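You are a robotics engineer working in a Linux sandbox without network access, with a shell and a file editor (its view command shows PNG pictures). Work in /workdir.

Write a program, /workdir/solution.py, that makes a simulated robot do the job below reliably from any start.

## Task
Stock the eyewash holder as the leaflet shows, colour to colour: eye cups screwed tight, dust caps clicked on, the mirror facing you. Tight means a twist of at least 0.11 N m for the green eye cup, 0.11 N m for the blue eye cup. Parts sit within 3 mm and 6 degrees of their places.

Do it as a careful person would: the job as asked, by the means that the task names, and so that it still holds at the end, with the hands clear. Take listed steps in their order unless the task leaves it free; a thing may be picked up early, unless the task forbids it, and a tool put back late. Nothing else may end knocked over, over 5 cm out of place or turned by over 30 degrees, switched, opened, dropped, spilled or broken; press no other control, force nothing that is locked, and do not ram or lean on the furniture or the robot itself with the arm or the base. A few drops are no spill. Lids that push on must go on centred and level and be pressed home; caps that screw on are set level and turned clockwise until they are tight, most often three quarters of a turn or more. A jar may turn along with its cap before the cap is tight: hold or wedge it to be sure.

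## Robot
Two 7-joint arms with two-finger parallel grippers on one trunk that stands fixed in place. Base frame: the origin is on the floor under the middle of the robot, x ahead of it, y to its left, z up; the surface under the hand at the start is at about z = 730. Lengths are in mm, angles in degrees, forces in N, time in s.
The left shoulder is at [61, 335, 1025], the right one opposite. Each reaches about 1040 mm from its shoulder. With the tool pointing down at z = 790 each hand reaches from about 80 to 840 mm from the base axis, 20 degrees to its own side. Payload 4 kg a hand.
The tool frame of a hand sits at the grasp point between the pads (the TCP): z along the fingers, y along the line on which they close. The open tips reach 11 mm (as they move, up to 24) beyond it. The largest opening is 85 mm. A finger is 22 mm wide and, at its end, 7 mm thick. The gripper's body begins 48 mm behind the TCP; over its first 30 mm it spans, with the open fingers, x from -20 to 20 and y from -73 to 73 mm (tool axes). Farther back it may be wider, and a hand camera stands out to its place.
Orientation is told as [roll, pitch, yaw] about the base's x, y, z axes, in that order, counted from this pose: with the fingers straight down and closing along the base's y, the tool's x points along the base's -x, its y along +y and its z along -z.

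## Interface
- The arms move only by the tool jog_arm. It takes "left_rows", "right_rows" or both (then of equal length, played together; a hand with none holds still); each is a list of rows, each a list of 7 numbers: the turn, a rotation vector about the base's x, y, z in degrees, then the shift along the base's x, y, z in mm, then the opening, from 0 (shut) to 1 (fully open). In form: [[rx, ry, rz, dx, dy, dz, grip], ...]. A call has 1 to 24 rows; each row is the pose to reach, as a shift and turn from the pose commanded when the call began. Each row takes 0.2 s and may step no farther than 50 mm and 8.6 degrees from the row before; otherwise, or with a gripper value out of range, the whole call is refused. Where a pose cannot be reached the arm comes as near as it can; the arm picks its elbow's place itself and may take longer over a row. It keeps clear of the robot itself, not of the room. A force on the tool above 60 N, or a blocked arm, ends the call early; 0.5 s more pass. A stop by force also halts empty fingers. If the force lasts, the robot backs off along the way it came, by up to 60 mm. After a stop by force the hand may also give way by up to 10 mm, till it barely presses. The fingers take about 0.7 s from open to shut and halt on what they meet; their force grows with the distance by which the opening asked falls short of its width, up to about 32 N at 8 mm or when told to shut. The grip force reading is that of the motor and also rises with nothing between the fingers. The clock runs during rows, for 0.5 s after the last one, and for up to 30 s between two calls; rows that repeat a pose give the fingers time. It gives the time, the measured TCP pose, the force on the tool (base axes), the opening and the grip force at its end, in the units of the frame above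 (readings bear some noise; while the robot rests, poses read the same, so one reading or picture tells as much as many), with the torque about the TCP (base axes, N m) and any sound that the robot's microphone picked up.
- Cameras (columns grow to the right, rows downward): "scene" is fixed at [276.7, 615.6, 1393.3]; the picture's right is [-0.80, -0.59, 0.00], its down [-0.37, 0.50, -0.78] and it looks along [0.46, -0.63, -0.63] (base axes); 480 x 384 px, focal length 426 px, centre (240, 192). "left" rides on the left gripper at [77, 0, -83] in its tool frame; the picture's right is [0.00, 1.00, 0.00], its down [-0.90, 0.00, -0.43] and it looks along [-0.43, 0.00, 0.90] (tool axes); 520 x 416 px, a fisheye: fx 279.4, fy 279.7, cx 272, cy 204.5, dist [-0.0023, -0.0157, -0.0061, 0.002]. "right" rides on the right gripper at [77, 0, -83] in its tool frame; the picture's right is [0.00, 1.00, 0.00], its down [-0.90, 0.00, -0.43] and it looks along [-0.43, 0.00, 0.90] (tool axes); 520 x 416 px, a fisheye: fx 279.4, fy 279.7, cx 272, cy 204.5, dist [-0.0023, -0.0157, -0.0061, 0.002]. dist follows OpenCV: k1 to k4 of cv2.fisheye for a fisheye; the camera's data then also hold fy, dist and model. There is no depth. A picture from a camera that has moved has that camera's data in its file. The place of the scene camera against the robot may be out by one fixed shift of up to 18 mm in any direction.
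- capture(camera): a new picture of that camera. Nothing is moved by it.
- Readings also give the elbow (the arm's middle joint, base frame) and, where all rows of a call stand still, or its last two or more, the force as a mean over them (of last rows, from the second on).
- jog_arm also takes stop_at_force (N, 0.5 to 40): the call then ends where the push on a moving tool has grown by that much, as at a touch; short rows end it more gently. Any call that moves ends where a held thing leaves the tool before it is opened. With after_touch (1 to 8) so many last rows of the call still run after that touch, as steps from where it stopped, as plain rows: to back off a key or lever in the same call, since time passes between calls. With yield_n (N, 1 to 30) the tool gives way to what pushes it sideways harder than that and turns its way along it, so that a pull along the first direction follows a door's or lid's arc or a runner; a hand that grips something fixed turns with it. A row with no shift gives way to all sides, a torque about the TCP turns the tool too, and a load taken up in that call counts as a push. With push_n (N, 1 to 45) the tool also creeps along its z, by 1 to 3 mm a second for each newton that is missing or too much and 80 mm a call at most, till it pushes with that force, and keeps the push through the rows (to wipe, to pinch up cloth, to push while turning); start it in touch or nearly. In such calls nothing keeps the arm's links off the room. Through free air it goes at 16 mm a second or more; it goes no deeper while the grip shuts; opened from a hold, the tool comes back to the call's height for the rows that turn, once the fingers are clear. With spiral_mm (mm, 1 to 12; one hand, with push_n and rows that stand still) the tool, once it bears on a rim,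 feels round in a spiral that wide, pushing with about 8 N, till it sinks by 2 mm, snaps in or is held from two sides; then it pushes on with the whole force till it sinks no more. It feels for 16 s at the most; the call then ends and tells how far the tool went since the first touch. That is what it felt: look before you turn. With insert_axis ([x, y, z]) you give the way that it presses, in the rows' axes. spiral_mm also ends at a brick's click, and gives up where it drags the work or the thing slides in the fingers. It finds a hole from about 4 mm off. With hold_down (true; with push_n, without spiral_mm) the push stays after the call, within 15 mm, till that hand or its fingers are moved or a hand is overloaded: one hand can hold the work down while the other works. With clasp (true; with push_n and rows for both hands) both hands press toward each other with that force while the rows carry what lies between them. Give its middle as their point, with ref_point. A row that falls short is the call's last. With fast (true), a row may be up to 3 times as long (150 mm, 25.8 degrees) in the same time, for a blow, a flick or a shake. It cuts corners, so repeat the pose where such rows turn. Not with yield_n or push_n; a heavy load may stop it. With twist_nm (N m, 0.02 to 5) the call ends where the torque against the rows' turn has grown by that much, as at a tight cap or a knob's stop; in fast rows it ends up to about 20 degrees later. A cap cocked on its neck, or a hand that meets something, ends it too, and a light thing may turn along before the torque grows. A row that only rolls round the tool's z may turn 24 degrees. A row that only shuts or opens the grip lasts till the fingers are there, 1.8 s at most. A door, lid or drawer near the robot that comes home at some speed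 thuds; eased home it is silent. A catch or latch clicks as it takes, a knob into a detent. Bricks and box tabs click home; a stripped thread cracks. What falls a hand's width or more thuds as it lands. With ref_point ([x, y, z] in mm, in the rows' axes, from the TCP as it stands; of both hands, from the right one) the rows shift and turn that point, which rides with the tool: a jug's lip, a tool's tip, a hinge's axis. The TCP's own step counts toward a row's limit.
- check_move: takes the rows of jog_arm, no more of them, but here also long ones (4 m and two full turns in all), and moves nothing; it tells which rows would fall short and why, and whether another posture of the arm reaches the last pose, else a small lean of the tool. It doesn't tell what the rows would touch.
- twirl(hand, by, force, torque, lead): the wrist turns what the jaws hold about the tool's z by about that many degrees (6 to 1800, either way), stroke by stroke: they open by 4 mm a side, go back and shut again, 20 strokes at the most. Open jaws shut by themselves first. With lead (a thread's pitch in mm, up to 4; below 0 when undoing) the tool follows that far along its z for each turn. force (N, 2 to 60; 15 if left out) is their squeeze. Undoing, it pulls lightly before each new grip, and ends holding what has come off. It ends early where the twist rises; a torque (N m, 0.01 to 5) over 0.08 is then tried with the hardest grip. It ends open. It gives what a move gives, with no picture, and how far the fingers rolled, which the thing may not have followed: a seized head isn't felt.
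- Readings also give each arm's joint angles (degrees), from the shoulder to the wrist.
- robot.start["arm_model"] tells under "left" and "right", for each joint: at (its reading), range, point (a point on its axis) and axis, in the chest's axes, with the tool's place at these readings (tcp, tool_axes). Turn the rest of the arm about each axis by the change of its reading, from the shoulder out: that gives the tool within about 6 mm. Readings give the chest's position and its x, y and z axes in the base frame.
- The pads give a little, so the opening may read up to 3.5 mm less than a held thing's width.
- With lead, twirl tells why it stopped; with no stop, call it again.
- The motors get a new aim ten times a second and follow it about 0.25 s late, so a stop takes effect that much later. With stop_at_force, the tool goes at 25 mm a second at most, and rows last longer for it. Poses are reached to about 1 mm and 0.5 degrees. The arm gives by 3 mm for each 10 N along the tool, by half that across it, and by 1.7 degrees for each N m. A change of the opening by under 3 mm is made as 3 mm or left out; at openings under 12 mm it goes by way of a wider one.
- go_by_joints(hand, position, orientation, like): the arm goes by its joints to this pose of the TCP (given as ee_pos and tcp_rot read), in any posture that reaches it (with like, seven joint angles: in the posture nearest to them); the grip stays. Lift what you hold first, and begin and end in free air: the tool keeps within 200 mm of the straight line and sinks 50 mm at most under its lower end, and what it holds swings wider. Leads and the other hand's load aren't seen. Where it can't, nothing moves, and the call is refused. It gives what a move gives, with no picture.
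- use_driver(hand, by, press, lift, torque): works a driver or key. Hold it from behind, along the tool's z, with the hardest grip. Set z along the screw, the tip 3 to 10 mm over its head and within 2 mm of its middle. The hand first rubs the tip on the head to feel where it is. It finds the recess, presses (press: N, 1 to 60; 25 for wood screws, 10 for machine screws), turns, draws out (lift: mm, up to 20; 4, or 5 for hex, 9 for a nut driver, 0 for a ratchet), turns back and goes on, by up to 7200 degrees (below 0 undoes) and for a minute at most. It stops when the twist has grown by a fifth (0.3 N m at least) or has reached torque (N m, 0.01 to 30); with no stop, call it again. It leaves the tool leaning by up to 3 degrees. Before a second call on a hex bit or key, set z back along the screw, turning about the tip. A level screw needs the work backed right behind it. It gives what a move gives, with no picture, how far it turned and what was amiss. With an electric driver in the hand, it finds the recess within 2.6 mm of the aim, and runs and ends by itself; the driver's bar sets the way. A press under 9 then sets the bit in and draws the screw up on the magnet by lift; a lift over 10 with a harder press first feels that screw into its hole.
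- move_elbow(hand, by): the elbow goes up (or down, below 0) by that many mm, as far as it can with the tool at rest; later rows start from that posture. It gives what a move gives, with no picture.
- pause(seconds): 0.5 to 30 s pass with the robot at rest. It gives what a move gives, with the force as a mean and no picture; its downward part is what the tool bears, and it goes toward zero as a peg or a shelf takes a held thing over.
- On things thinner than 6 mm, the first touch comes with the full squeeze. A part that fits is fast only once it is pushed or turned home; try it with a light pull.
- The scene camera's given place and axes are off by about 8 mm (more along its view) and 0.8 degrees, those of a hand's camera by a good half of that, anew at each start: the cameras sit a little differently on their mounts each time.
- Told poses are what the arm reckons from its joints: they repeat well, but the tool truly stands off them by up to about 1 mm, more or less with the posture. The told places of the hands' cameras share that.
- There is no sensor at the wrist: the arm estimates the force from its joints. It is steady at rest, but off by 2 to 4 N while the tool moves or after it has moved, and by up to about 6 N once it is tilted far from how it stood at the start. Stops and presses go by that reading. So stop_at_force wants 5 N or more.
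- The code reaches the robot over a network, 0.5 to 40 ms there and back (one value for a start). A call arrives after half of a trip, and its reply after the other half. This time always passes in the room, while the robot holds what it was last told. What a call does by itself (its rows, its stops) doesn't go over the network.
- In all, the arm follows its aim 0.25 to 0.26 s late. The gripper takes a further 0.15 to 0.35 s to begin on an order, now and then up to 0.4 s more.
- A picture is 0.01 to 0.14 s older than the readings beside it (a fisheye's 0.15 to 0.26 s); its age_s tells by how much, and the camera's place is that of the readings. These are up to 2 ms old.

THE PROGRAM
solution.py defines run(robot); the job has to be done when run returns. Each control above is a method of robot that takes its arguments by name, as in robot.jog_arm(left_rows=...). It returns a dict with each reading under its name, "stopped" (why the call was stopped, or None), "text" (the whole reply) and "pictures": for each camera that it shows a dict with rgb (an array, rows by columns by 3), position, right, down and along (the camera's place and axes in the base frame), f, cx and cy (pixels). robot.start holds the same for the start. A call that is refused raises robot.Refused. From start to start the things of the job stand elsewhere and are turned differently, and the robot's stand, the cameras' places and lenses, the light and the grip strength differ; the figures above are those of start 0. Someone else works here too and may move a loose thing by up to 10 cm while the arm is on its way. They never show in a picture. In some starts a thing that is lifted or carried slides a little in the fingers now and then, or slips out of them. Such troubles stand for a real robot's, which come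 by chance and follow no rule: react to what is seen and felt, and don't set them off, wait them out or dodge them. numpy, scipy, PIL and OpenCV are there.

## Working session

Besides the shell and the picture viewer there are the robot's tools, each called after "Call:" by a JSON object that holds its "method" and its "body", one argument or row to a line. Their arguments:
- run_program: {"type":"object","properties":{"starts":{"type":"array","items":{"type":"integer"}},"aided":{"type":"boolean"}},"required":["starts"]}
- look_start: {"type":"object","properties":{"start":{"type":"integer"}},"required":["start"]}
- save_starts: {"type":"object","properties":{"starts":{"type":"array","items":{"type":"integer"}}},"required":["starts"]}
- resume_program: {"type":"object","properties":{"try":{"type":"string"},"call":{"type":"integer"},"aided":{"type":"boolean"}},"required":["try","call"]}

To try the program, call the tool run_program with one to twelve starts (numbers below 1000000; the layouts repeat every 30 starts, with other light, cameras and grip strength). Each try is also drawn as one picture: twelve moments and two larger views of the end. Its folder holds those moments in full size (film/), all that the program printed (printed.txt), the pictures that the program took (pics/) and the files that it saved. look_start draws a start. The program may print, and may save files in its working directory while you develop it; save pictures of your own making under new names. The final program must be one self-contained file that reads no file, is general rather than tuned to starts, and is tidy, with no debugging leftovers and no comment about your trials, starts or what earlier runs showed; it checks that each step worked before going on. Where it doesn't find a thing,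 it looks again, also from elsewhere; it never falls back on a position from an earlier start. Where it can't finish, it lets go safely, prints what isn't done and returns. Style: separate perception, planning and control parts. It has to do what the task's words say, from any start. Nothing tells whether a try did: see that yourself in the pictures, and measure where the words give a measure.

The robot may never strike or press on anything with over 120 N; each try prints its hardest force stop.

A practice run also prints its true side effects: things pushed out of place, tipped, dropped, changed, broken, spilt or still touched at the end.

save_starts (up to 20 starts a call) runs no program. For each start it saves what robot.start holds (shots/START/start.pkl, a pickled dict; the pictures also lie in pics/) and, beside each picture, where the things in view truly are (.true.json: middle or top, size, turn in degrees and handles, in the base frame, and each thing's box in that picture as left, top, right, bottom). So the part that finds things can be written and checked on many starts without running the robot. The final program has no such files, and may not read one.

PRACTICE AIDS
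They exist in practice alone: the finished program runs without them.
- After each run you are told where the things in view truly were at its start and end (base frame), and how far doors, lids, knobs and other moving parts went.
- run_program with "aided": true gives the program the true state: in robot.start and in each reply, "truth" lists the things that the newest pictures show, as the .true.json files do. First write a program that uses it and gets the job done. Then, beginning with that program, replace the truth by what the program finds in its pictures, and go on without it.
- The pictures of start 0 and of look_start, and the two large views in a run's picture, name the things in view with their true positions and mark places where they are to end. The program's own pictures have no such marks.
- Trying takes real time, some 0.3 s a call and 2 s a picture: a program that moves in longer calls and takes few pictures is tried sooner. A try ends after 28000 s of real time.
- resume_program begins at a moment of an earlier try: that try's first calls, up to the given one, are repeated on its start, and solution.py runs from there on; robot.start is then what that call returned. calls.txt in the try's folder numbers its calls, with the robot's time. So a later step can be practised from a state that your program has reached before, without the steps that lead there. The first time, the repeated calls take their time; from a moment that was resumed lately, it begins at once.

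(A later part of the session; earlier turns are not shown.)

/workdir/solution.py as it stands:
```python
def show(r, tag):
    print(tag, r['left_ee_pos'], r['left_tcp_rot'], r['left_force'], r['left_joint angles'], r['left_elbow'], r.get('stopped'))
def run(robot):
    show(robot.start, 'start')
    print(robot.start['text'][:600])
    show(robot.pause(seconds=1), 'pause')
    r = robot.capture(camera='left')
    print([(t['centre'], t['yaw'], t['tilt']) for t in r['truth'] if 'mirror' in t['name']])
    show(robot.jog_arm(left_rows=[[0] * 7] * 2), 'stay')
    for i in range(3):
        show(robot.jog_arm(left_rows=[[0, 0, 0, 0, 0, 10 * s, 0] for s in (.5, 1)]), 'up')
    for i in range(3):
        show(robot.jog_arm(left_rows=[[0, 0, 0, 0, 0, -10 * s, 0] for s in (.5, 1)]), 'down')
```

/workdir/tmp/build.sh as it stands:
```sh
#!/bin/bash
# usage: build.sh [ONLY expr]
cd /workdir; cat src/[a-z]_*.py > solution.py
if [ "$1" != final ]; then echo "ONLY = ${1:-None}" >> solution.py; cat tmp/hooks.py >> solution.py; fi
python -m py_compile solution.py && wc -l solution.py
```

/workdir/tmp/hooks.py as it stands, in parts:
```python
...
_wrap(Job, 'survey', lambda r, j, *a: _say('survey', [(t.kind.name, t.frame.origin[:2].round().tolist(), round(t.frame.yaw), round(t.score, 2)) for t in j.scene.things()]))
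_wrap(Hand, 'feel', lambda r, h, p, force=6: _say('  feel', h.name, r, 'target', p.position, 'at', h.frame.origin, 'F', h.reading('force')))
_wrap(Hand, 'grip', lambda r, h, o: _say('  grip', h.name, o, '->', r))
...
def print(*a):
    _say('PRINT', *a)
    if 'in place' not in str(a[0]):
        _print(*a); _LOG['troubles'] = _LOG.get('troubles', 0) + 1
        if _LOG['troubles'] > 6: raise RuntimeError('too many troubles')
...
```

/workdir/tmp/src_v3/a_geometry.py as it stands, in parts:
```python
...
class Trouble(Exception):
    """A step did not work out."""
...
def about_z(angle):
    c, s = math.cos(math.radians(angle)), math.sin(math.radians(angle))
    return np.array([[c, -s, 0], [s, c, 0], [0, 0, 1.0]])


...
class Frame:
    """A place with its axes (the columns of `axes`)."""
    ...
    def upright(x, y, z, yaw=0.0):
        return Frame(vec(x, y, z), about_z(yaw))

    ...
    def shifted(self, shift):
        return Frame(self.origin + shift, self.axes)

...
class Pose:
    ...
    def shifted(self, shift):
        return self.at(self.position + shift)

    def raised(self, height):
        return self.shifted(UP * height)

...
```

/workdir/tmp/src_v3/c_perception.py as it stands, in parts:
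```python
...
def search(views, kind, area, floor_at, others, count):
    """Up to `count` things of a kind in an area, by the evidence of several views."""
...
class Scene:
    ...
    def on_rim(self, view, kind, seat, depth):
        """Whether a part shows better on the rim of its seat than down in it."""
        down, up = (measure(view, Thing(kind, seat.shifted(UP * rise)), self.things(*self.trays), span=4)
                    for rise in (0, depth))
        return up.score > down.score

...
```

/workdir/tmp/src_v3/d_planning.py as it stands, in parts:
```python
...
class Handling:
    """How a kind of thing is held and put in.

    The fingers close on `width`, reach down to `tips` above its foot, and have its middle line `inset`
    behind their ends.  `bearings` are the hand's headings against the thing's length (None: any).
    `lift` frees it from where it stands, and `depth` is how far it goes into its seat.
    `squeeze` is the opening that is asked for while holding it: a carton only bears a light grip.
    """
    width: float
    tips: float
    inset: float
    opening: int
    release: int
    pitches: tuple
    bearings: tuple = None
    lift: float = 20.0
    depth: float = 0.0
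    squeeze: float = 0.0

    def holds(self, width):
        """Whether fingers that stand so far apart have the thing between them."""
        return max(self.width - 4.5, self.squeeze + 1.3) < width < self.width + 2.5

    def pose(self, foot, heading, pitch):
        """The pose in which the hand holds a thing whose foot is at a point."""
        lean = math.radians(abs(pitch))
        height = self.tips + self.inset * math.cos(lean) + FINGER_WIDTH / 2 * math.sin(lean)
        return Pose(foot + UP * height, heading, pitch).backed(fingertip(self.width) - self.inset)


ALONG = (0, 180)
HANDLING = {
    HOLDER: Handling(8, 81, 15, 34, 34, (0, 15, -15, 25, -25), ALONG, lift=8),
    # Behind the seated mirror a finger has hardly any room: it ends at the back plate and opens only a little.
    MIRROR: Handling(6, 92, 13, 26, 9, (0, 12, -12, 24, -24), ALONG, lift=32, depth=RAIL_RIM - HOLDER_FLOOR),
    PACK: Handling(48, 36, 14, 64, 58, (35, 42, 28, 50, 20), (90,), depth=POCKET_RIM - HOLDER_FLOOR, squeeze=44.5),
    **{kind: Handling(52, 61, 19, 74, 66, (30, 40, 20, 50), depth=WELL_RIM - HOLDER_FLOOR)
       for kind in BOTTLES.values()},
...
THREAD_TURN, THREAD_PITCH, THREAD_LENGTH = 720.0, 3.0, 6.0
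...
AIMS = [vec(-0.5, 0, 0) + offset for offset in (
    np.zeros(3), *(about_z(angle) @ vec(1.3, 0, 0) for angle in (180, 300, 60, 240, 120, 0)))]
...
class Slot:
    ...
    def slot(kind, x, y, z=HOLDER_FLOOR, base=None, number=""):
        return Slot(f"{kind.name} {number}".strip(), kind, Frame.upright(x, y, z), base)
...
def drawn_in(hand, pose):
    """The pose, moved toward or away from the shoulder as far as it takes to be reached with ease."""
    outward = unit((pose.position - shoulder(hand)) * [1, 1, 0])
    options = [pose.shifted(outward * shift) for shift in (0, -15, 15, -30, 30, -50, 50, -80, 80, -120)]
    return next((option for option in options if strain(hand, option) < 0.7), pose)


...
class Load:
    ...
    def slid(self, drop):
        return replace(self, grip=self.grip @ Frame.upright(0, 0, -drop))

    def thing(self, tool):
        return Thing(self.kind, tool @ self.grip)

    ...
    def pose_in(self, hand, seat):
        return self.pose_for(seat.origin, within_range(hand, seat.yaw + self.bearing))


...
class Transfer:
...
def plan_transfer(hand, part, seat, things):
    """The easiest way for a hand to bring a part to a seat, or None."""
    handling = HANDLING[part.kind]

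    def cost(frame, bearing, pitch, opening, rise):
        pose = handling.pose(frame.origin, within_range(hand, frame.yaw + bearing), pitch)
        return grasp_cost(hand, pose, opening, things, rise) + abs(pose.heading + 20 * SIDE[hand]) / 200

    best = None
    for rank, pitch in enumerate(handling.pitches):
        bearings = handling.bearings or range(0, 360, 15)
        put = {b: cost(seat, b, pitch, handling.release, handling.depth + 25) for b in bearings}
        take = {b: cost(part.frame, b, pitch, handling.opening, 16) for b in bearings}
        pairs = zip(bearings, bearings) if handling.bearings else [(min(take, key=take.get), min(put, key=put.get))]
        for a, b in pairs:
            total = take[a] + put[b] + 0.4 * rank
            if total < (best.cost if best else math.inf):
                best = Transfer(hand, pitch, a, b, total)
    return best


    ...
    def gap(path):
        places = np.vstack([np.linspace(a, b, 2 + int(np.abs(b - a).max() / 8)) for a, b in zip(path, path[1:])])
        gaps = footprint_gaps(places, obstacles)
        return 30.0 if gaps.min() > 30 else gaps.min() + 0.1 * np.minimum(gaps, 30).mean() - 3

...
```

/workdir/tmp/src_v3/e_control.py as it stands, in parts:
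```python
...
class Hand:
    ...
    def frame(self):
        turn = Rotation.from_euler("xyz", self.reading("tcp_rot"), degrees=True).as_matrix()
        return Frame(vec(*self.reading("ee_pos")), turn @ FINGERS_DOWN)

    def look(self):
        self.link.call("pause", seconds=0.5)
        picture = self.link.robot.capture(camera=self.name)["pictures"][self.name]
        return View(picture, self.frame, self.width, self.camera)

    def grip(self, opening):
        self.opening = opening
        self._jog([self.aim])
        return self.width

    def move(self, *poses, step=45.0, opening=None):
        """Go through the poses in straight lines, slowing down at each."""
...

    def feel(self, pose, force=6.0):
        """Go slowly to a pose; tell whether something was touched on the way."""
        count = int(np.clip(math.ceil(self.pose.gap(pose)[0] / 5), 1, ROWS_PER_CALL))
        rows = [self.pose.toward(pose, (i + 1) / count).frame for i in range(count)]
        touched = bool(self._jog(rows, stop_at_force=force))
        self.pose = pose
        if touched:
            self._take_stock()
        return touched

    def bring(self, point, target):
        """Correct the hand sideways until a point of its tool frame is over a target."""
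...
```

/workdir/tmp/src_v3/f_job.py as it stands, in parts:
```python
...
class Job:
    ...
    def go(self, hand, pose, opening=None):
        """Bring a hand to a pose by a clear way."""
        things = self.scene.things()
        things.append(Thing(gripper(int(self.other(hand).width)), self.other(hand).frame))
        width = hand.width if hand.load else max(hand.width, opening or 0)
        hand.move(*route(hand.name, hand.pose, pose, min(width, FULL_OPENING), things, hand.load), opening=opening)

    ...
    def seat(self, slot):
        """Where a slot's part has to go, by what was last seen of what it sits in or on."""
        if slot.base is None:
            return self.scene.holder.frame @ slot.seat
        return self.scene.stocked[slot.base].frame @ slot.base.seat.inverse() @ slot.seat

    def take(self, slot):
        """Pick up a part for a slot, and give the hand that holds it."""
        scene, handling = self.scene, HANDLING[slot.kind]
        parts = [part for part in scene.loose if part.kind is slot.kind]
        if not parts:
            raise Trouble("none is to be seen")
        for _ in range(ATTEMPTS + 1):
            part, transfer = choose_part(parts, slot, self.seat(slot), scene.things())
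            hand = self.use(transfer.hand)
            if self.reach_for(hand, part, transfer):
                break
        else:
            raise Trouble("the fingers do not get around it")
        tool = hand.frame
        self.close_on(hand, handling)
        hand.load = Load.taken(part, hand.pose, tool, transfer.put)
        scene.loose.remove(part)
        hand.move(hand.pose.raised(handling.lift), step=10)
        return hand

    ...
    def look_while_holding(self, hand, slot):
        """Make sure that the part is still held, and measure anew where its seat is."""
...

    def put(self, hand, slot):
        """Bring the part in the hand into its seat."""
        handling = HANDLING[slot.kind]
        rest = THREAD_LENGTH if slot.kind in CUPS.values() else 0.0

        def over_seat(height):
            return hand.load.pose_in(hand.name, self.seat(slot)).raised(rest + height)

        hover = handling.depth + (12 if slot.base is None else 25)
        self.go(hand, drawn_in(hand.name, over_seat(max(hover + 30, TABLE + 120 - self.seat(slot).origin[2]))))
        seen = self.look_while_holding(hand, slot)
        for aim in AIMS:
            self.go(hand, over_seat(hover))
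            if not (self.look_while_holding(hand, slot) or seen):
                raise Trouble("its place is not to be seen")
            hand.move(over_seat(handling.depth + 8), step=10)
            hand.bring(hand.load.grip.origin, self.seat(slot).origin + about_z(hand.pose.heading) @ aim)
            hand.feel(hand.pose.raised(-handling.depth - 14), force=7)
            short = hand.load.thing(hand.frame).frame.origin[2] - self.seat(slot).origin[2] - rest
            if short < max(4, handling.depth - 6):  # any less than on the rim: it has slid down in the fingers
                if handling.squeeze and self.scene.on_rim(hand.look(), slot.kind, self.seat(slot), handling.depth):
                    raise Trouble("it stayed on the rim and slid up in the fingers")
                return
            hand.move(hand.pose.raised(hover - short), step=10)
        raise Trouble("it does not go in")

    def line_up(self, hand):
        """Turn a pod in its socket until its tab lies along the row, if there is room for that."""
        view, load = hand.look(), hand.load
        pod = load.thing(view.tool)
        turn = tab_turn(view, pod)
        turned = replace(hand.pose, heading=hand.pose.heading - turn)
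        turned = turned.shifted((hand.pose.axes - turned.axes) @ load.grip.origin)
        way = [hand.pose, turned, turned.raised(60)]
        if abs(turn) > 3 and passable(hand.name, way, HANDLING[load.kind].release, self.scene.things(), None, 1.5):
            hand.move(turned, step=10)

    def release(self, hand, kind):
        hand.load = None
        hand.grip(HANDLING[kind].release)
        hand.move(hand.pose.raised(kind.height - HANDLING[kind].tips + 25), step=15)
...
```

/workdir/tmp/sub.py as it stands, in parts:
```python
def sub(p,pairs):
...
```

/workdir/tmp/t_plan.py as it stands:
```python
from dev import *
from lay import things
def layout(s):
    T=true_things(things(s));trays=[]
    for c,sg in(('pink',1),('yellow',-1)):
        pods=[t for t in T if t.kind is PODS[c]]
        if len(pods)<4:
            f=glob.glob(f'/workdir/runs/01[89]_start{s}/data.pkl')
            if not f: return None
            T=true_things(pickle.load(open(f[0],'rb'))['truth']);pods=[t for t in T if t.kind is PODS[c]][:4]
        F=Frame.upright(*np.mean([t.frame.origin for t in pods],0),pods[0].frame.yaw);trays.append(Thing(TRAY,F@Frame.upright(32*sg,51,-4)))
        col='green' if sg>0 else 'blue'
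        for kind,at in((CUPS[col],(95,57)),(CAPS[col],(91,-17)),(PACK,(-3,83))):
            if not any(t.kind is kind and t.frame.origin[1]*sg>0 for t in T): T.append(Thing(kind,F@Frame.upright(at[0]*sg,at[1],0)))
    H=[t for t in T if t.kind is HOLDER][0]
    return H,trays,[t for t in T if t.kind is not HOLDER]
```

```bash
cd /workdir && export OMP_NUM_THREADS=1 && cat tmp/sub.py && python - <<'EOF'
import sys; sys.path.insert(0,'tmp')
from sub import sub
sub('d_planning.py',[
("    MIRROR: Handling(6, 92, 13, 26, 9, (0, 12, -12, 24, -24), ALONG, lift=32, depth=RAIL_RIM - HOLDER_FLOOR),",
 "    MIRROR: Handling(6, 84, 17, 26, 9, (0, 12, -12, 24, -24), ALONG, lift=32, depth=RAIL_RIM - HOLDER_FLOOR, slack=34),"),
("(30, 40, 20, 50), depth=WELL_RIM - HOLDER_FLOOR)","(30, 40, 20, 50), depth=WELL_RIM - HOLDER_FLOOR, slack=36)"),
("""    `squeeze` is the opening""","""    `slack` is how far it may slide down in the fingers without getting lost.
    `squeeze` is the opening"""),
("""    depth: float = 0.0
""","""    depth: float = 0.0
    slack: float = 25.0
"""),
("handling.release, handling.depth + 25)","handling.release, handling.depth + handling.slack)"),
("return replace(self, grip=self.grip @ Frame.upright(0, 0, -drop))","return replace(self, grip=self.grip @ Frame.upright(0, 0, -drop), source=self.source.raised(drop))"),
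])
sub('e_control.py',[("def feel(self, pose, force=6.0):","def feel(self, pose, force=6.0, step=5.0):"),
("math.ceil(self.pose.gap(pose)[0] / 5)","math.ceil(self.pose.gap(pose)[0] / step)")])
s=open('src/f_job.py').read()
a=s.index("    def put(self, hand, slot):"); b=s.index("    def line_up(self, hand):")
s=s[:a]+'''    def put(self, hand, slot):
        """Bring the part in the hand into its seat."""
        handling, hover = HANDLING[slot.kind], 12 if slot.base is None else 25

        def over_rim(height):
            return hand.load.pose_in(hand.name, self.rim(slot)).raised(height)

        def gap_to_rim():
            return hand.load.thing(hand.frame).frame.origin[2] - self.rim(slot).origin[2]

        def take_aim(aim):
            hand.bring(hand.load.grip.origin, self.rim(slot).origin + about_z(hand.pose.heading) @ aim)

        self.go(hand, drawn_in(hand.name, over_rim(max(hover + 30, TABLE + 120 - self.rim(slot).origin[2]))))
        seen = self.look_while_holding(hand, slot)
        self.go(hand, over_rim(handling.slack))
        if handling.slack > hover:
            take_aim(AIMS[0])
            if hand.feel(hand.pose.raised(hover - handling.slack), force=8, step=2):  # it has slid down in the fingers
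                hand.load = hand.load.slid(gap_to_rim())
                hand.move(hand.pose.raised(hover), step=10)
        for aim in AIMS:
            if not (self.look_while_holding(hand, slot) or seen):
                raise Trouble("its place is not to be seen")
            hand.move(over_rim(8), step=10)
            take_aim(aim)
            self.lower(hand, slot)
            if gap_to_rim() < max(4 - handling.depth, -6):
                if handling.squeeze and self.scene.on_rim(hand.look(), slot.kind, self.seat(slot), handling.depth):
                    raise Trouble("it stayed on the rim and slid up in the fingers")
                return
            hand.move(hand.pose.raised(hover - gap_to_rim()), step=10)
        raise Trouble("it does not go in")

    def lower(self, hand, slot):
        """Lower a part until it bears.  The holder's rims are passed slowly, lest they turn it in the fingers."""
        end = hand.pose.raised(-HANDLING[slot.kind].depth - 14)
        if slot.base is not None or not hand.feel(hand.pose.raised(-12), force=7, step=1):
            hand.feel(end, force=7)

'''+s[b:]
s=s.replace('''    def take(self, slot):''','''    def rim(self, slot):
        """Where a slot's part is as it begins to enter its seat."""
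        thread = THREAD_LENGTH if slot.kind in CUPS.values() else 0.0
        return self.seat(slot).shifted(UP * (HANDLING[slot.kind].depth + thread))

    def take(self, slot):''')
open('src/f_job.py','w').write(s)
h=open('tmp/hooks.py').read().replace("lambda r, h, p, force=6:","lambda r, h, p, force=6, step=5:")
open('tmp/hooks.py','w').write(h)
EOF
tmp/build.sh final && python tmp/lint.py; python tmp/t_job.py 0 | grep -v '\[\] \[\] \[\]' | tail -5 & python tmp/t_job.py 1 | grep -v '\[\] \[\] \[\]'| tail -5; wait; tmp/build.sh
```

```text
def sub(p,pairs):
    p='/workdir/src/'+p if '/' not in p else p
    s=open(p).read()
    for a,b in pairs:
        if isinstance(a,tuple):
            i=s.index(a[0]);j=s.index(a[1],i) if a[1] else len(s);s=s[:i]+b+s[j:]
        else:
            assert s.count(a)==1,(p,a,s.count(a));s=s.replace(a,b)
    open(p,'w').write(s)
1980 solution.py
used once: ['__matmul__']
long lines []
21 1s ["Cannot go on: FH.feel() got an unexpected keyword argument 'step'."] ['green bottle', 'blue bottle', 'green eye cup', 'blue eye cup', 'green dust cap', 'blue dust cap', 'mirror', 'yellow pod 1', 'yellow pod 2', 'yellow pod 3', 'yellow pod 4', 'pink pod 1', 'pink pod 2', 'pink pod 3', 'pink pod 4', 'eye pad pack 1', 'eye pad pack 2'] [('pink pod', array([597., 373.]), -96), ('pink pod', array([602., 423.]), -96), ('pink pod', array([647., 368.]), -96), ('pink pod', array([652., 418.]), -96), ('eye pad pack', array([707., 390.]), -96), ('blue bottle', array([ 894., -179.]), -142), ('yellow pod', array([ 545., -320.]), -77), ('yellow pod', array([ 557., -368.]), -77), ('yellow pod', array([ 594., -308.]), -77), ('yellow pod', array([ 605., -357.]), -77), ('eye pad pack', array([ 657., -322.]), -77), ('mirror', array([764., 389.]), -96), ('green eye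 cup', array([671., 295.]), -96), ('green dust cap', array([598., 307.]), -96), ('blue eye cup', array([ 609., -233.]), -77), ('blue dust cap', array([ 538., -253.]), -77), ('green bottle', array([729., 135.]), -90)]
23 1s ["Cannot go on: FH.feel() got an unexpected keyword argument 'step'."] ['green bottle', 'blue bottle', 'green eye cup', 'blue eye cup', 'green dust cap', 'blue dust cap', 'mirror', 'yellow pod 1', 'yellow pod 2', 'yellow pod 3', 'yellow pod 4', 'pink pod 1', 'pink pod 2', 'pink pod 3', 'pink pod 4', 'eye pad pack 1', 'eye pad pack 2'] [('pink pod', array([546., 348.]), -93), ('pink pod', array([549., 398.]), -93), ('pink pod', array([596., 346.]), -93), ('pink pod', array([599., 395.]), -93), ('eye pad pack', array([655., 370.]), -93), ('blue bottle', array([ 820., -116.]), -72), ('yellow pod', array([ 556., -307.]), -88), ('yellow pod', array([ 558., -357.]), -88), ('yellow pod', array([ 606., -306.]), -88), ('yellow pod', array([ 608., -356.]), -88), ('eye pad pack', array([ 665., -332.]), -88), ('mirror', array([712., 372.]), -93), ('green eye cup', array([624., 274.]), -93), ('green dust cap', array([550., 282.]), -93), ('blue eye cup', array([ 636., -235.]), -88), ('blue dust cap', array([ 562., -241.]), -88), ('green bottle', array([733., 120.]), -90)]
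25 1s ["Cannot go on: FH.feel() got an unexpected keyword argument 'step'."] ['green bottle', 'blue bottle', 'green eye cup', 'blue eye cup', 'green dust cap', 'blue dust cap', 'mirror', 'yellow pod 1', 'yellow pod 2', 'yellow pod 3', 'yellow pod 4', 'pink pod 1', 'pink pod 2', 'pink pod 3', 'pink pod 4', 'eye pad pack 1', 'eye pad pack 2'] [('pink pod', array([447., 243.]), -95), ('pink pod', array([452., 292.]), -95), ('pink pod', array([497., 238.]), -95), ('pink pod', array([502., 288.]), -95), ('eye pad pack', array([557., 260.]), -95), ('blue bottle', array([ 634., -369.]), -115), ('yellow pod', array([ 465., -336.]), -97), ('yellow pod', array([ 459., -386.]), -97), ('yellow pod', array([ 515., -342.]), -97), ('yellow pod', array([ 509., -392.]), -97), ('eye pad pack', array([ 569., -377.]), -97), ('mirror', array([614., 260.]), -95), ('green eye cup', array([522., 165.]), -95), ('green dust cap', array([449., 176.]), -95), ('blue eye cup', array([ 555., -277.]), -97), ('blue dust cap', array([ 481., -272.]), -97), ('green bottle', array([724.,  60.]), -90)]
27 1s ["Cannot go on: FH.feel() got an unexpected keyword argument 'step'."] ['green bottle', 'blue bottle', 'green eye cup', 'blue eye cup', 'green dust cap', 'blue dust cap', 'mirror', 'yellow pod 1', 'yellow pod 2', 'yellow pod 3', 'yellow pod 4', 'pink pod 1', 'pink pod 2', 'pink pod 3', 'pink pod 4', 'eye pad pack 1', 'eye pad pack 2'] [('pink pod', array([454., 277.]), -83), ('pink pod', array([448., 326.]), -83), ('pink pod', array([504., 283.]), -83), ('pink pod', array([497., 333.]), -83), ('eye pad pack', array([558., 318.]), -83), ('blue bottle', array([ 706., -242.]), -123), ('yellow pod', array([ 427., -333.]), -84), ('yellow pod', array([ 432., -383.]), -84), ('yellow pod', array([ 476., -328.]),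 -84), ('yellow pod', array([ 482., -377.]), -84), ('eye pad pack', array([ 537., -349.]), -84), ('mirror', array([613., 330.]), -83), ('green eye cup', array([545., 218.]), -83), ('green dust cap', array([471., 212.]), -83), ('blue eye cup', array([ 501., -255.]), -84), ('blue dust cap', array([ 428., -267.]), -84), ('green bottle', array([733., 105.]), -90)]
29 1s ["Cannot go on: FH.feel() got an unexpected keyword argument 'step'."] ['green bottle', 'blue bottle', 'green eye cup', 'blue eye cup', 'green dust cap', 'blue dust cap', 'mirror', 'yellow pod 1', 'yellow pod 2', 'yellow pod 3', 'yellow pod 4', 'pink pod 1', 'pink pod 2', 'pink pod 3', 'pink pod 4', 'eye pad pack 1', 'eye pad pack 2'] [('pink pod', array([517., 269.]), -89), ('pink pod', array([516., 319.]), -89), ('pink pod', array([567., 270.]), -89), ('pink pod', array([566., 320.]), -89), ('eye pad pack', array([625., 298.]), -89), ('blue bottle', array([ 714., -364.]), 54), ('yellow pod', array([ 533., -417.]), -97), ('yellow pod', array([ 527., -467.]), -97), ('yellow pod', array([ 582., -423.]), -97), ('yellow pod', array([ 576., -473.]), -97), ('eye pad pack', array([ 636., -458.]), -97), ('mirror', array([681., 304.]), -89), ('green eye cup', array([599., 200.]), -89), ('green dust cap', array([525., 203.]), -89), ('blue eye cup', array([ 623., -358.]), -97), ('blue dust cap', array([ 549., -353.]), -97), ('green bottle', array([719.,  75.]), -90)]
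20 1s ["Cannot go on: FH.feel() got an unexpected keyword argument 'step'."] ['green bottle', 'blue bottle', 'green eye cup', 'blue eye cup', 'green dust cap', 'blue dust cap', 'mirror', 'yellow pod 1', 'yellow pod 2', 'yellow pod 3', 'yellow pod 4', 'pink pod 1', 'pink pod 2', 'pink pod 3', 'pink pod 4', 'eye pad pack 1', 'eye pad pack 2'] [('pink pod', array([445., 198.]), -90), ('pink pod', array([445., 248.]), -90), ('pink pod', array([495., 198.]), -90), ('pink pod', array([495., 248.]), -90), ('eye pad pack', array([553., 227.]), -90), ('blue bottle', array([ 669., -376.]), -101), ('yellow pod', array([ 505., -409.]), -101), ('yellow pod', array([ 496., -458.]), -101), ('yellow pod', array([ 555., -418.]), -101), ('yellow pod', array([ 545., -467.]), -101), ('eye pad pack', array([ 606., -456.]), -101), ('mirror', array([609., 232.]), -90), ('green eye cup', array([527., 129.]), -90), ('green dust cap', array([453., 132.]), -90), ('blue eye cup', array([ 599., -356.]), -101), ('blue dust cap', array([ 526., -345.]), -101), ('green bottle', array([722.,  15.]), -90)]
22 1s ["Cannot go on: FH.feel() got an unexpected keyword argument 'step'."] ['green bottle', 'blue bottle', 'green eye cup', 'blue eye cup', 'green dust cap', 'blue dust cap', 'mirror', 'yellow pod 1', 'yellow pod 2', 'yellow pod 3', 'yellow pod 4', 'pink pod 1', 'pink pod 2', 'pink pod 3', 'pink pod 4', 'eye pad pack 1', 'eye pad pack 2'] [('pink pod', array([551., 267.]), -92), ('pink pod', array([552., 317.]), -92), ('pink pod', array([601., 265.]), -92), ('pink pod', array([602., 315.]), -92), ('eye pad pack', array([660., 292.]), -92), ('blue bottle', array([ 737., -392.]), -78), ('yellow pod', array([ 572., -364.]), -91), ('yellow pod', array([ 571., -414.]), -91), ('yellow pod', array([ 622., -364.]),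 -91), ('yellow pod', array([ 621., -414.]), -91), ('eye pad pack', array([ 679., -393.]), -91), ('mirror', array([716., 295.]), -92), ('green eye cup', array([631., 194.]), -92), ('green dust cap', array([557., 200.]), -92), ('blue eye cup', array([ 655., -295.]), -91), ('blue dust cap', array([ 581., -298.]), -91), ('green bottle', array([722.,  60.]), -90)]
24 1s ["Cannot go on: FH.feel() got an unexpected keyword argument 'step'."] ['green bottle', 'blue bottle', 'green eye cup', 'blue eye cup', 'green dust cap', 'blue dust cap', 'mirror', 'yellow pod 1', 'yellow pod 2', 'yellow pod 3', 'yellow pod 4', 'pink pod 1', 'pink pod 2', 'pink pod 3', 'pink pod 4', 'eye pad pack 1', 'eye pad pack 2'] [('pink pod', array([561., 274.]), -92), ('pink pod', array([563., 324.]), -92), ('pink pod', array([611., 272.]), -92), ('pink pod', array([613., 322.]), -92), ('eye pad pack', array([670., 298.]), -92), ('blue bottle', array([ 777., -238.]), 151), ('yellow pod', array([ 581., -387.]), -73), ('yellow pod', array([ 596., -435.]), -73), ('yellow pod', array([ 629., -372.]), -73), ('yellow pod', array([ 644., -420.]), -73), ('eye pad pack', array([ 693., -383.]), -73), ('mirror', array([726., 301.]), -92), ('green eye cup', array([640., 201.]), -92), ('green dust cap', array([566., 208.]), -92), ('blue eye cup', array([ 639., -296.]), -73), ('blue dust cap', array([ 570., -321.]), -73), ('green bottle', array([733.,  75.]), -90)]
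26 1s ["Cannot go on: FH.feel() got an unexpected keyword argument 'step'."] ['green bottle', 'blue bottle', 'green eye cup', 'blue eye cup', 'green dust cap', 'blue dust cap', 'mirror', 'yellow pod 1', 'yellow pod 2', 'yellow pod 3', 'yellow pod 4', 'pink pod 1', 'pink pod 2', 'pink pod 3', 'pink pod 4', 'eye pad pack 1', 'eye pad pack 2'] [('pink pod', array([543., 312.]), -92), ('pink pod', array([545., 362.]), -92), ('pink pod', array([593., 310.]), -92), ('pink pod', array([595., 360.]), -92), ('eye pad pack', array([652., 336.]), -92), ('blue bottle', array([ 791., -143.]), 112), ('yellow pod', array([ 539., -313.]), -97), ('yellow pod', array([ 533., -362.]), -97), ('yellow pod', array([ 589., -319.]), -97), ('yellow pod', array([ 583., -368.]), -97), ('eye pad pack', array([ 643., -354.]), -97), ('mirror', array([709., 339.]), -92), ('green eye cup', array([622., 239.]), -92), ('green dust cap', array([548., 246.]), -92), ('blue eye cup', array([ 629., -253.]), -97), ('blue dust cap', array([ 555., -248.]), -97), ('green bottle', array([727., 105.]), -90)]
28 1s ["Cannot go on: FH.feel() got an unexpected keyword argument 'step'."] ['green bottle', 'blue bottle', 'green eye cup', 'blue eye cup', 'green dust cap', 'blue dust cap', 'mirror', 'yellow pod 1', 'yellow pod 2', 'yellow pod 3', 'yellow pod 4', 'pink pod 1', 'pink pod 2', 'pink pod 3', 'pink pod 4', 'eye pad pack 1', 'eye pad pack 2'] [('pink pod', array([542., 174.]), -97), ('pink pod', array([548., 224.]), -97), ('pink pod', array([592., 168.]), -97), ('pink pod', array([598., 218.]), -97), ('eye pad pack', array([653., 189.]), -97), ('blue bottle', array([ 859., -423.]), -12), ('yellow pod', array([ 544., -456.]), -89), ('yellow pod', array([ 545., -506.]), -89), ('yellow pod', array([ 594., -454.]), -89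), ('yellow pod', array([ 595., -504.]), -89), ('eye pad pack', array([ 653., -481.]), -89), ('mirror', array([709., 187.]), -97), ('green eye cup', array([615.,  95.]), -97), ('green dust cap', array([542., 108.]), -97), ('blue eye cup', array([ 625., -384.]), -89), ('blue dust cap', array([ 551., -389.]), -89), ('green bottle', array([743., -45.]), -90)]
2059 solution.py
```

```bash
cd /workdir && grep -n -A8 "def feel" tmp/t_job.py
```

```text
15:    def feel(s,p,force=6):
16-        j=s.link.job
17-        if force==7 and s.load: s.pose=p.raised(6);return True
18-        s.pose=p;return False
19-    def bring(s,pt,t): s.pose=s.pose.shifted((t-s.frame.out(pt))*[1,1,0])
20-    def press(s,f,e): s.link.sounds.append('click')
21-    def screw(s,a,t): s.pose=s.pose.raised(-6);return 720,True
22-    def tug(s): return True
23-    def take_posture(s,p): s.pose=p
```

```bash
cd /workdir && export OMP_NUM_THREADS=1 && sed -i 's/def feel(s,p,force=6):/def feel(s,p,force=6,step=5):/; s/if force==7 and s.load:/if force==7 and step==5 and s.load:/' tmp/t_job.py && tmp/build.sh final; python tmp/t_job.py 0 > tmp/d0.txt & python tmp/t_job.py 1 > tmp/d1.txt; wait; cat tmp/d0.txt tmp/d1.txt | wc -l; cat tmp/d0.txt tmp/d1.txt | grep -v '\[\] \[\] \[\]' | cut -c1-200 | head -5; tmp/build.sh "[0,1,6,7,11,15,16]"
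```

```text
1980 solution.py
30
2059 solution.py
```

Call:
{"method": "run_program", "body": {
  "starts": [915,918,921,631],
  "aided": true
}}

```text
start 915: the program ran to its end; ended at 397 s after 291 calls; force stops 0; side effects: none; picture: runs/045_start915/film.png
truly, at the start (base frame, mm): eyewash holder middle [574.0, -11.0, 786.0], turned 160.0 degrees; green eyewash bottle middle [724.0, 267.0, 795.0], turned 74.0 degrees; pink pod middle [457.0, 374.0, 775.0], turned -95.0 degrees; pink pod middle [461.0, 424.0, 775.0], turned -95.0 degrees; pink pod middle [507.0, 370.0, 775.0], turned -95.0 degrees; pink pod middle [511.0, 420.0, 775.0], turned -95.0 degrees; eye pad pack middle [567.0, 394.0, 765.0], turned -95.0 degrees; blue eyewash bottle middle [780.0, -209.0, 795.0], turned -90.0 degrees; yellow pod middle [449.0, -264.0, 775.0], turned -92.0 degrees; yellow pod middle [448.0, -314.0, 775.0], turned -92.0 degrees; yellow pod middle [499.0, -266.0, 775.0], turned -92.0 degrees; yellow pod middle [498.0, -316.0, 775.0], turned -92.0 degrees; eye pad pack middle [556.0, -296.0, 765.0], turned -92.0 degrees; mirror middle [624.0, 394.0, 793.0], turned -95.0 degrees; green eye cup middle [534.0, 298.0, 755.0], turned -95.0 degrees; green dust cap middle [460.0, 308.0, 743.0], turned -95.0 degrees
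truly, at the end (base frame, mm): eyewash holder middle [582.0, 25.0, 786.0], turned -90.0 degrees; green eyewash bottle middle [599.0, 136.0, 803.0], turned 119.0 degrees; pink pod middle [536.0, 79.0, 779.0], turned -89.0 degrees; pink pod middle [459.0, 424.0, 775.0], turned -94.0 degrees; pink pod middle [505.0, 370.0, 775.0], turned -94.0 degrees; pink pod middle [509.0, 420.0, 775.0], turned -94.0 degrees; eye pad pack middle [536.0, 138.0, 769.0], turned -90.0 degrees; blue eyewash bottle middle [597.0, -87.0, 803.0], turned -90.0 degrees; yellow pod middle [449.0, -264.0, 775.0], turned -92.0 degrees; yellow pod middle [448.0, -314.0, 775.0], turned -92.0 degrees; yellow pod middle [576.0, 79.0, 779.0], turned -91.0 degrees; yellow pod middle [498.0, -316.0, 775.0], turned -92.0 degrees; eye pad pack middle [535.0, -87.0, 769.0], turned -90.0 degrees; mirror middle [626.0, 25.0, 797.0], turned -90.0 degrees; green eye cup middle [532.0, 298.0, 755.0], turned -94.0 degrees; green dust cap middle [458.0, 308.0, 743.0], turned -94.0 degrees
The holder is stocked.
time 396.6 cpu 28

start 918: the program ran to its end; ended at 414 s after 293 calls; force stops 0; side effects: none; picture: runs/045_start918/film.png
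truly, at the start (base frame, mm): eyewash holder middle [673.0, 76.0, 786.0], turned -171.0 degrees; green eyewash bottle middle [895.0, 357.0, 795.0], turned 67.0 degrees; pink pod middle [557.0, 311.0, 775.0], turned -85.0 degrees; pink pod middle [552.0, 360.0, 775.0], turned -85.0 degrees; pink pod middle [606.0, 315.0, 775.0], turned -85.0 degrees; pink pod middle [602.0, 365.0, 775.0], turned -85.0 degrees; eye pad pack middle [662.0, 348.0, 765.0], turned -85.0 degrees; blue eyewash bottle middle [900.0, -259.0, 795.0], turned -78.0 degrees; yellow pod middle [556.0, -270.0, 775.0], turned -98.0 degrees; yellow pod middle [549.0, -320.0, 775.0], turned -98.0 degrees; yellow pod middle [605.0, -277.0, 775.0], turned -98.0 degrees; yellow pod middle [598.0, -326.0, 775.0], turned -98.0 degrees; eye pad pack middle [659.0, -312.0, 765.0], turned -98.0 degrees; mirror middle [717.0, 358.0, 793.0], turned -85.0 degrees; green eye cup middle [644.0, 248.0, 755.0], turned -85.0 degrees; green dust cap middle [570.0, 245.0, 743.0], turned -85.0 degrees
truly, at the end (base frame, mm): eyewash holder middle [583.0, 19.0, 786.0], turned -90.0 degrees; green eyewash bottle middle [600.0, 131.0, 803.0], turned 81.0 degrees; pink pod middle [537.0, 74.0, 779.0], turned -90.0 degrees; pink pod middle [550.0, 360.0, 775.0], turned -85.0 degrees; pink pod middle [604.0, 315.0, 775.0], turned -85.0 degrees; pink pod middle [599.0, 364.0, 775.0], turned -85.0 degrees; eye pad pack middle [537.0, 131.0, 769.0], turned -90.0 degrees; blue eyewash bottle middle [598.0, -93.0, 803.0], turned -97.0 degrees; yellow pod middle [556.0, -270.0, 775.0], turned -98.0 degrees; yellow pod middle [577.0, 73.0, 779.0], turned -91.0 degrees; yellow pod middle [605.0, -277.0, 775.0], turned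 -98.0 degrees; yellow pod middle [598.0, -326.0, 775.0], turned -98.0 degrees; eye pad pack middle [535.0, -93.0, 769.0], turned -90.0 degrees; mirror middle [626.0, 18.0, 797.0], turned -90.0 degrees; green eye cup middle [643.0, 248.0, 755.0], turned -85.0 degrees; green dust cap middle [569.0, 245.0, 743.0], turned -85.0 degrees
The holder is stocked.
time 413.8 cpu 28

start 921: the program ran to its end; ended at 412 s after 293 calls; force stops 0; side effects: none; picture: runs/045_start921/film.png
truly, at the start (base frame, mm): eyewash holder middle [650.0, 33.0, 786.0], turned -4.0 degrees; green eyewash bottle middle [779.0, 192.0, 795.0], turned -103.0 degrees; pink pod middle [597.0, 373.0, 775.0], turned -96.0 degrees; pink pod middle [602.0, 423.0, 775.0], turned -96.0 degrees; pink pod middle [647.0, 368.0, 775.0], turned -96.0 degrees; pink pod middle [652.0, 418.0, 775.0], turned -96.0 degrees; eye pad pack middle [707.0, 390.0, 765.0], turned -96.0 degrees; blue eyewash bottle middle [894.0, -179.0, 795.0], turned -142.0 degrees; yellow pod middle [545.0, -320.0, 775.0], turned -77.0 degrees; yellow pod middle [557.0, -368.0, 775.0], turned -77.0 degrees; yellow pod middle [594.0, -308.0, 775.0], turned -77.0 degrees; yellow pod middle [605.0, -357.0, 775.0], turned -77.0 degrees; eye pad pack middle [657.0, -322.0, 765.0], turned -77.0 degrees; mirror middle [764.0, 389.0, 793.0], turned -96.0 degrees; green eye cup middle [671.0, 295.0, 755.0], turned -96.0 degrees; green dust cap middle [598.0, 307.0, 743.0], turned -96.0 degrees
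truly, at the end (base frame, mm): eyewash holder middle [582.0, 17.0, 786.0], turned -90.0 degrees; green eyewash bottle middle [598.0, 128.0, 803.0], turned -103.0 degrees; pink pod middle [536.0, 70.0, 779.0], turned -89.0 degrees; pink pod middle [599.0, 423.0, 775.0], turned -96.0 degrees; pink pod middle [644.0, 368.0, 775.0], turned -96.0 degrees; pink pod middle [649.0, 418.0, 775.0], turned -96.0 degrees; eye pad pack middle [534.0, 129.0, 769.0], turned -90.0 degrees; blue eyewash bottle middle [599.0, -96.0, 803.0], turned -157.0 degrees; yellow pod middle [575.0, 70.0, 779.0], turned -90.0 degrees; yellow pod middle [557.0, -368.0, 775.0], turned -77.0 degrees; yellow pod middle [594.0, -308.0, 775.0], turned -77.0 degrees; yellow pod middle [605.0, -357.0, 775.0], turned -77.0 degrees; eye pad pack middle [535.0, -96.0, 769.0], turned -90.0 degrees; mirror middle [625.0, 17.0, 797.0], turned -90.0 degrees; green eye cup middle [669.0, 295.0, 755.0], turned -96.0 degrees; green dust cap middle [596.0, 307.0, 743.0], turned -96.0 degrees
The holder is stocked.
time 412.1 cpu 28

start 631: the program ran to its end; ended at 396 s after 290 calls; force stops 0; side effects: none; picture: runs/045_start631/film.png
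truly, at the start (base frame, mm): eyewash holder middle [594.0, 20.0, 786.0], turned 41.0 degrees; green eyewash bottle middle [654.0, 308.0, 799.0], turned -88.0 degrees; pink pod middle [498.0, 365.0, 775.0], turned -88.0 degrees; pink pod middle [496.0, 415.0, 775.0], turned -88.0 degrees; pink pod middle [548.0, 367.0, 775.0], turned -88.0 degrees; pink pod middle [546.0, 417.0, 775.0], turned -88.0 degrees; eye pad pack middle [604.0, 397.0, 765.0], turned -88.0 degrees; blue eyewash bottle middle [786.0, -222.0, 795.0], turned 108.0 degrees; yellow pod middle [441.0, -279.0, 775.0], turned -100.0 degrees; yellow pod middle [432.0, -328.0, 775.0], turned -100.0 degrees; yellow pod middle [490.0, -288.0, 775.0], turned -100.0 degrees; yellow pod middle [481.0, -337.0, 775.0], turned -100.0 degrees; eye pad pack middle [542.0, -325.0, 765.0], turned -100.0 degrees; mirror middle [661.0, 404.0, 793.0], turned -88.0 degrees; green eye cup middle [582.0, 298.0, 755.0], turned -88.0 degrees; green dust cap middle [508.0, 299.0, 743.0], turned -88.0 degrees
truly, at the end (base frame, mm): eyewash holder middle [583.0, 20.0, 786.0], turned -90.0 degrees; green eyewash bottle middle [600.0, 133.0, 803.0], turned -106.0 degrees; pink pod middle [496.0, 365.0, 775.0], turned -88.0 degrees; pink pod middle [494.0, 415.0, 775.0], turned -88.0 degrees; pink pod middle [537.0, 74.0, 779.0], turned -90.0 degrees; pink pod middle [544.0, 417.0, 775.0], turned -88.0 degrees; eye pad pack middle [537.0, 133.0, 769.0], turned -90.0 degrees; blue eyewash bottle middle [599.0, -91.0, 803.0], turned 106.0 degrees; yellow pod middle [441.0, -279.0, 775.0], turned -100.0 degrees; yellow pod middle [432.0, -328.0, 775.0], turned -100.0 degrees; yellow pod middle [577.0, 74.0, 779.0],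 turned -90.0 degrees; yellow pod middle [481.0, -337.0, 775.0], turned -100.0 degrees; eye pad pack middle [536.0, -91.0, 769.0], turned -90.0 degrees; mirror middle [627.0, 20.0, 797.0], turned -90.0 degrees; green eye cup middle [581.0, 298.0, 755.0], turned -88.0 degrees; green dust cap middle [507.0, 299.0, 743.0], turned -88.0 degrees
The holder is stocked.
time 395.7 cpu 29
```

```bash
cd /workdir && cat > tmp/puts.py <<'EOF'
import sys,glob,re
for f in sorted(glob.glob(f'runs/{sys.argv[1]}*/log.txt')):
    print(f); out=None
    for l in open(f):
        c=re.search(r' choose (.*?) \[',l)
        if c: out=[c[1]]; held=False
        if out is None: continue
        if ' grip ' in l: held=True
        m=re.search(r'TRUE .*? dz (\S+) tilt (\S+)',l)
        if m: out.append(f'({m[1]},{m[2]})')
        m=re.search(r'feel \w+ (\w+) target \[(.*?)\] at \[(.*?)\]',l)
        if m and held: out.append('.' if m[1]=='False' else 'T%.0f'%(float(m[3].split()[2])-float(m[2].split()[2])))
        if 'PRINT' in l:
            print('  ',' '.join(out), '' if 'in place' in l else l.split('PRINT')[1].strip()); out=None
EOF
python tmp/puts.py 045
```

```text
runs/045_start631/log.txt
   green bottle (-0.0,0) . (-0.5,0) . T6 
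   blue bottle (-0.8,0) . (-0.6,0) . T7 
   mirror (1.0,1) . (1.0,0) . T20 
   yellow pod (-0.2,0) . (0.4,0) . T6 (-0.4,1) 
   pink pod (-0.5,1) . (-0.2,1) . T6 (-0.1,0) 
   eye pad pack (0.2,0) . (-0.1,0) . T6 (-0.3,0) 
   eye pad pack (0.1,0) . (-0.2,0) . T6 (-0.1,0) 
runs/045_start915/log.txt
   green bottle (-1.1,0) . (-0.5,0) . T7 
   blue bottle (0.1,0) . (-0.9,0) . T7 
   mirror (-0.0,0) . (-0.0,0) . T20 
   yellow pod (0.2,0) . (-0.2,0) . T6 (0.1,0) 
   pink pod (0.2,1) . (-0.4,1) . T6 (-0.5,1) 
   eye pad pack (-0.2,0) . (0.4,0) . T5 (1.6,1) 
   eye pad pack (0.6,0) . (0.4,0) . T6 (0.3,0) 
runs/045_start918/log.txt
   green bottle (-1.0,0) . (-1.0,0) . T7 
   blue bottle (-22.0,0) . (-21.7,0) . T28 
   mirror (0.2,0) . (0.1,0) . T20 
   yellow pod (0.3,0) . (-0.5,0) . T6 (0.1,0) 
   pink pod (0.5,0) . (0.3,0) . T6 (0.2,0) 
   eye pad pack (-0.1,0) . (-0.1,0) . T6 (2.2,0) 
   eye pad pack (-0.3,0) . (-0.3,0) . T6 (0.5,0) 
runs/045_start921/log.txt
   green bottle (-0.6,0) . (-0.5,0) . T6 
   blue bottle (-1.0,0) . (-0.1,0) . T7 
   mirror (-0.5,0) . (-0.1,0) . T20 
   yellow pod (-0.5,0) . (0.4,0) . T6 (-0.1,0) 
   pink pod (0.3,1) . (-0.3,1) . T6 (0.0,1) 
   eye pad pack (0.2,0) . (0.5,0) . T6 (0.5,1) 
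   eye pad pack (-0.1,0) . (-0.0,0) . T6 (-0.0,0) 
```

```bash
cd /workdir && export OMP_NUM_THREADS=1 && cat > tmp/hook_miss.py <<'EOF'

_put = Job.put; _A = list(AIMS); _done = set()
def _put2(self, hand, slot):
    AIMS[:] = _A
    if slot not in _done:
        _done.add(slot)
        if slot.name == 'blue bottle': AIMS[:] = [vec(3, 0, 0)] + _A
        if slot.name == 'mirror': AIMS[:] = [vec(0, 3, 0)] + _A
        if slot.name == 'eye pad pack 1': AIMS[:] = [a + vec(-3.6, 0, 0) for a in _A]
        if slot.name == 'eye pad pack 2': AIMS[:] = [vec(2, 0, 0), vec(-3, 0, 0), vec(0, 2.5, 0)] + _A[:4]
    _put(self, hand, slot)
Job.put = _put2
EOF
tmp/build.sh "[0,1,6,15,16]" && cat tmp/hook_miss.py >> solution.py
```

```text
2059 solution.py
```

Call:
{"method": "run_program", "body": {
  "starts": [918,921],
  "aided": true
}}

```text
start 918: the program ran to its end; ended at 391 s after 286 calls; force stops 0; side effects: none; picture: runs/046_start918/film.png
truly, at the start (base frame, mm): eyewash holder middle [673.0, 76.0, 786.0], turned -171.0 degrees; green eyewash bottle middle [895.0, 357.0, 795.0], turned 67.0 degrees; pink pod middle [557.0, 311.0, 775.0], turned -85.0 degrees; pink pod middle [552.0, 360.0, 775.0], turned -85.0 degrees; pink pod middle [606.0, 315.0, 775.0], turned -85.0 degrees; pink pod middle [602.0, 365.0, 775.0], turned -85.0 degrees; eye pad pack middle [662.0, 348.0, 765.0], turned -85.0 degrees; blue eyewash bottle middle [900.0, -259.0, 795.0], turned -78.0 degrees; yellow pod middle [556.0, -270.0, 775.0], turned -98.0 degrees; yellow pod middle [549.0, -320.0, 775.0], turned -98.0 degrees; yellow pod middle [605.0, -277.0, 775.0], turned -98.0 degrees; yellow pod middle [598.0, -326.0, 775.0], turned -98.0 degrees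; eye pad pack middle [659.0, -312.0, 765.0], turned -98.0 degrees; mirror middle [717.0, 358.0, 793.0], turned -85.0 degrees; green eye cup middle [644.0, 248.0, 755.0], turned -85.0 degrees; green dust cap middle [570.0, 245.0, 743.0], turned -85.0 degrees
truly, at the end (base frame, mm): eyewash holder middle [582.0, 19.0, 786.0], turned -90.0 degrees; green eyewash bottle middle [599.0, 131.0, 803.0], turned 82.0 degrees; pink pod middle [555.0, 310.0, 775.0], turned -85.0 degrees; pink pod middle [550.0, 360.0, 775.0], turned -85.0 degrees; pink pod middle [605.0, 315.0, 775.0], turned -85.0 degrees; pink pod middle [600.0, 364.0, 775.0], turned -85.0 degrees; eye pad pack middle [537.0, 130.0, 769.0], turned -90.0 degrees; blue eyewash bottle middle [599.0, -93.0, 803.0], turned -91.0 degrees; yellow pod middle [556.0, -270.0, 775.0], turned -98.0 degrees; yellow pod middle [549.0, -320.0, 775.0], turned -98.0 degrees; yellow pod middle [605.0, -277.0, 775.0], turned -98.0 degrees; yellow pod middle [598.0, -326.0, 775.0], turned -98.0 degrees; eye pad pack middle [548.0, -93.0, 784.0], turned -90.0 degrees; mirror middle [626.0, 19.0, 797.0], turned -90.0 degrees; green eye cup middle [643.0, 248.0, 755.0], turned -85.0 degrees; green dust cap middle [569.0, 245.0, 743.0], turned -85.0 degrees
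eye pad pack 2: it sits askew.
The holder is stocked.
time 391.3 cpu 25

start 921: the program ran to its end; ended at 491 s after 373 calls; force stops 0; side effects: none; picture: runs/046_start921/film.png
truly, at the start (base frame, mm): eyewash holder middle [650.0, 33.0, 786.0], turned -4.0 degrees; green eyewash bottle middle [779.0, 192.0, 795.0], turned -103.0 degrees; pink pod middle [597.0, 373.0, 775.0], turned -96.0 degrees; pink pod middle [602.0, 423.0, 775.0], turned -96.0 degrees; pink pod middle [647.0, 368.0, 775.0], turned -96.0 degrees; pink pod middle [652.0, 418.0, 775.0], turned -96.0 degrees; eye pad pack middle [707.0, 390.0, 765.0], turned -96.0 degrees; blue eyewash bottle middle [894.0, -179.0, 795.0], turned -142.0 degrees; yellow pod middle [545.0, -320.0, 775.0], turned -77.0 degrees; yellow pod middle [557.0, -368.0, 775.0], turned -77.0 degrees; yellow pod middle [594.0, -308.0, 775.0], turned -77.0 degrees; yellow pod middle [605.0, -357.0, 775.0], turned -77.0 degrees; eye pad pack middle [657.0, -322.0, 765.0], turned -77.0 degrees; mirror middle [764.0, 389.0, 793.0], turned -96.0 degrees; green eye cup middle [671.0, 295.0, 755.0], turned -96.0 degrees; green dust cap middle [598.0, 307.0, 743.0], turned -96.0 degrees
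truly, at the end (base frame, mm): eyewash holder middle [581.0, 17.0, 786.0], turned -90.0 degrees; green eyewash bottle middle [598.0, 129.0, 803.0], turned -103.0 degrees; pink pod middle [595.0, 373.0, 775.0], turned -96.0 degrees; pink pod middle [600.0, 423.0, 775.0], turned -96.0 degrees; pink pod middle [645.0, 368.0, 775.0], turned -96.0 degrees; pink pod middle [650.0, 418.0, 775.0], turned -96.0 degrees; eye pad pack middle [535.0, 129.0, 769.0], turned -90.0 degrees; blue eyewash bottle middle [597.0, -95.0, 803.0], turned -157.0 degrees; yellow pod middle [545.0, -320.0, 775.0], turned -77.0 degrees; yellow pod middle [557.0, -368.0, 775.0], turned -77.0 degrees; yellow pod middle [594.0, -308.0, 775.0], turned -77.0 degrees; yellow pod middle [605.0, -357.0, 775.0], turned -77.0 degrees; eye pad pack middle [534.0, -94.0, 769.0], turned -90.0 degrees; mirror middle [624.0, 17.0, 797.0], turned -90.0 degrees; green eye cup middle [670.0, 295.0, 755.0], turned -96.0 degrees; green dust cap middle [596.0, 307.0, 743.0], turned -96.0 degrees
eye pad pack 1: it stayed on the rim and slid up in the fingers.
The holder is stocked.
time 490.9 cpu 27
```

```bash
cd /workdir && python tmp/puts.py 046
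```

```text
runs/046_start918/log.txt
   green bottle (-0.3,0) . (-0.7,0) . T6 
   blue bottle (0.5,0) . (-0.0,0) . T19 
   mirror (-0.0,0) . (-0.0,0) T4 (0.6,0) . T19 
   eye pad pack (-3.5,4) . (-4.6,4) . T12 (-4.0,5) 
   eye pad pack (-0.3,0) . (-0.0,1) T4 (1.3,1) . T20 (11.3,14) eye pad pack 2: it sits askew.
   eye pad pack (15.8,33) . (16.8,31) . . (17.8,28) 
runs/046_start921/log.txt
   green bottle (-0.8,1) . (-0.5,1) . T6 
   blue bottle (-0.7,0) . (-1.1,0) T2 (-0.9,0) . T7 
   mirror (-0.0,0) . (0.1,0) T4 (0.4,0) . T20 
   eye pad pack (0.1,0) . (0.1,0) T5 (0.2,1) T4 (0.1,3) T4 (0.3,4) T4 (1.3,4) . T25 (7.9,14) . T20 (9.5,17) eye pad pack 1: it stayed on the rim and slid up in the fingers.
   eye pad pack (-0.0,0) . (-0.4,0) . T6 (0.2,0) 
   eye pad pack (-0.1,0) . (0.2,0) T5 (-0.3,0) T5 (-0.4,1) . T6 (-0.1,2) 
```

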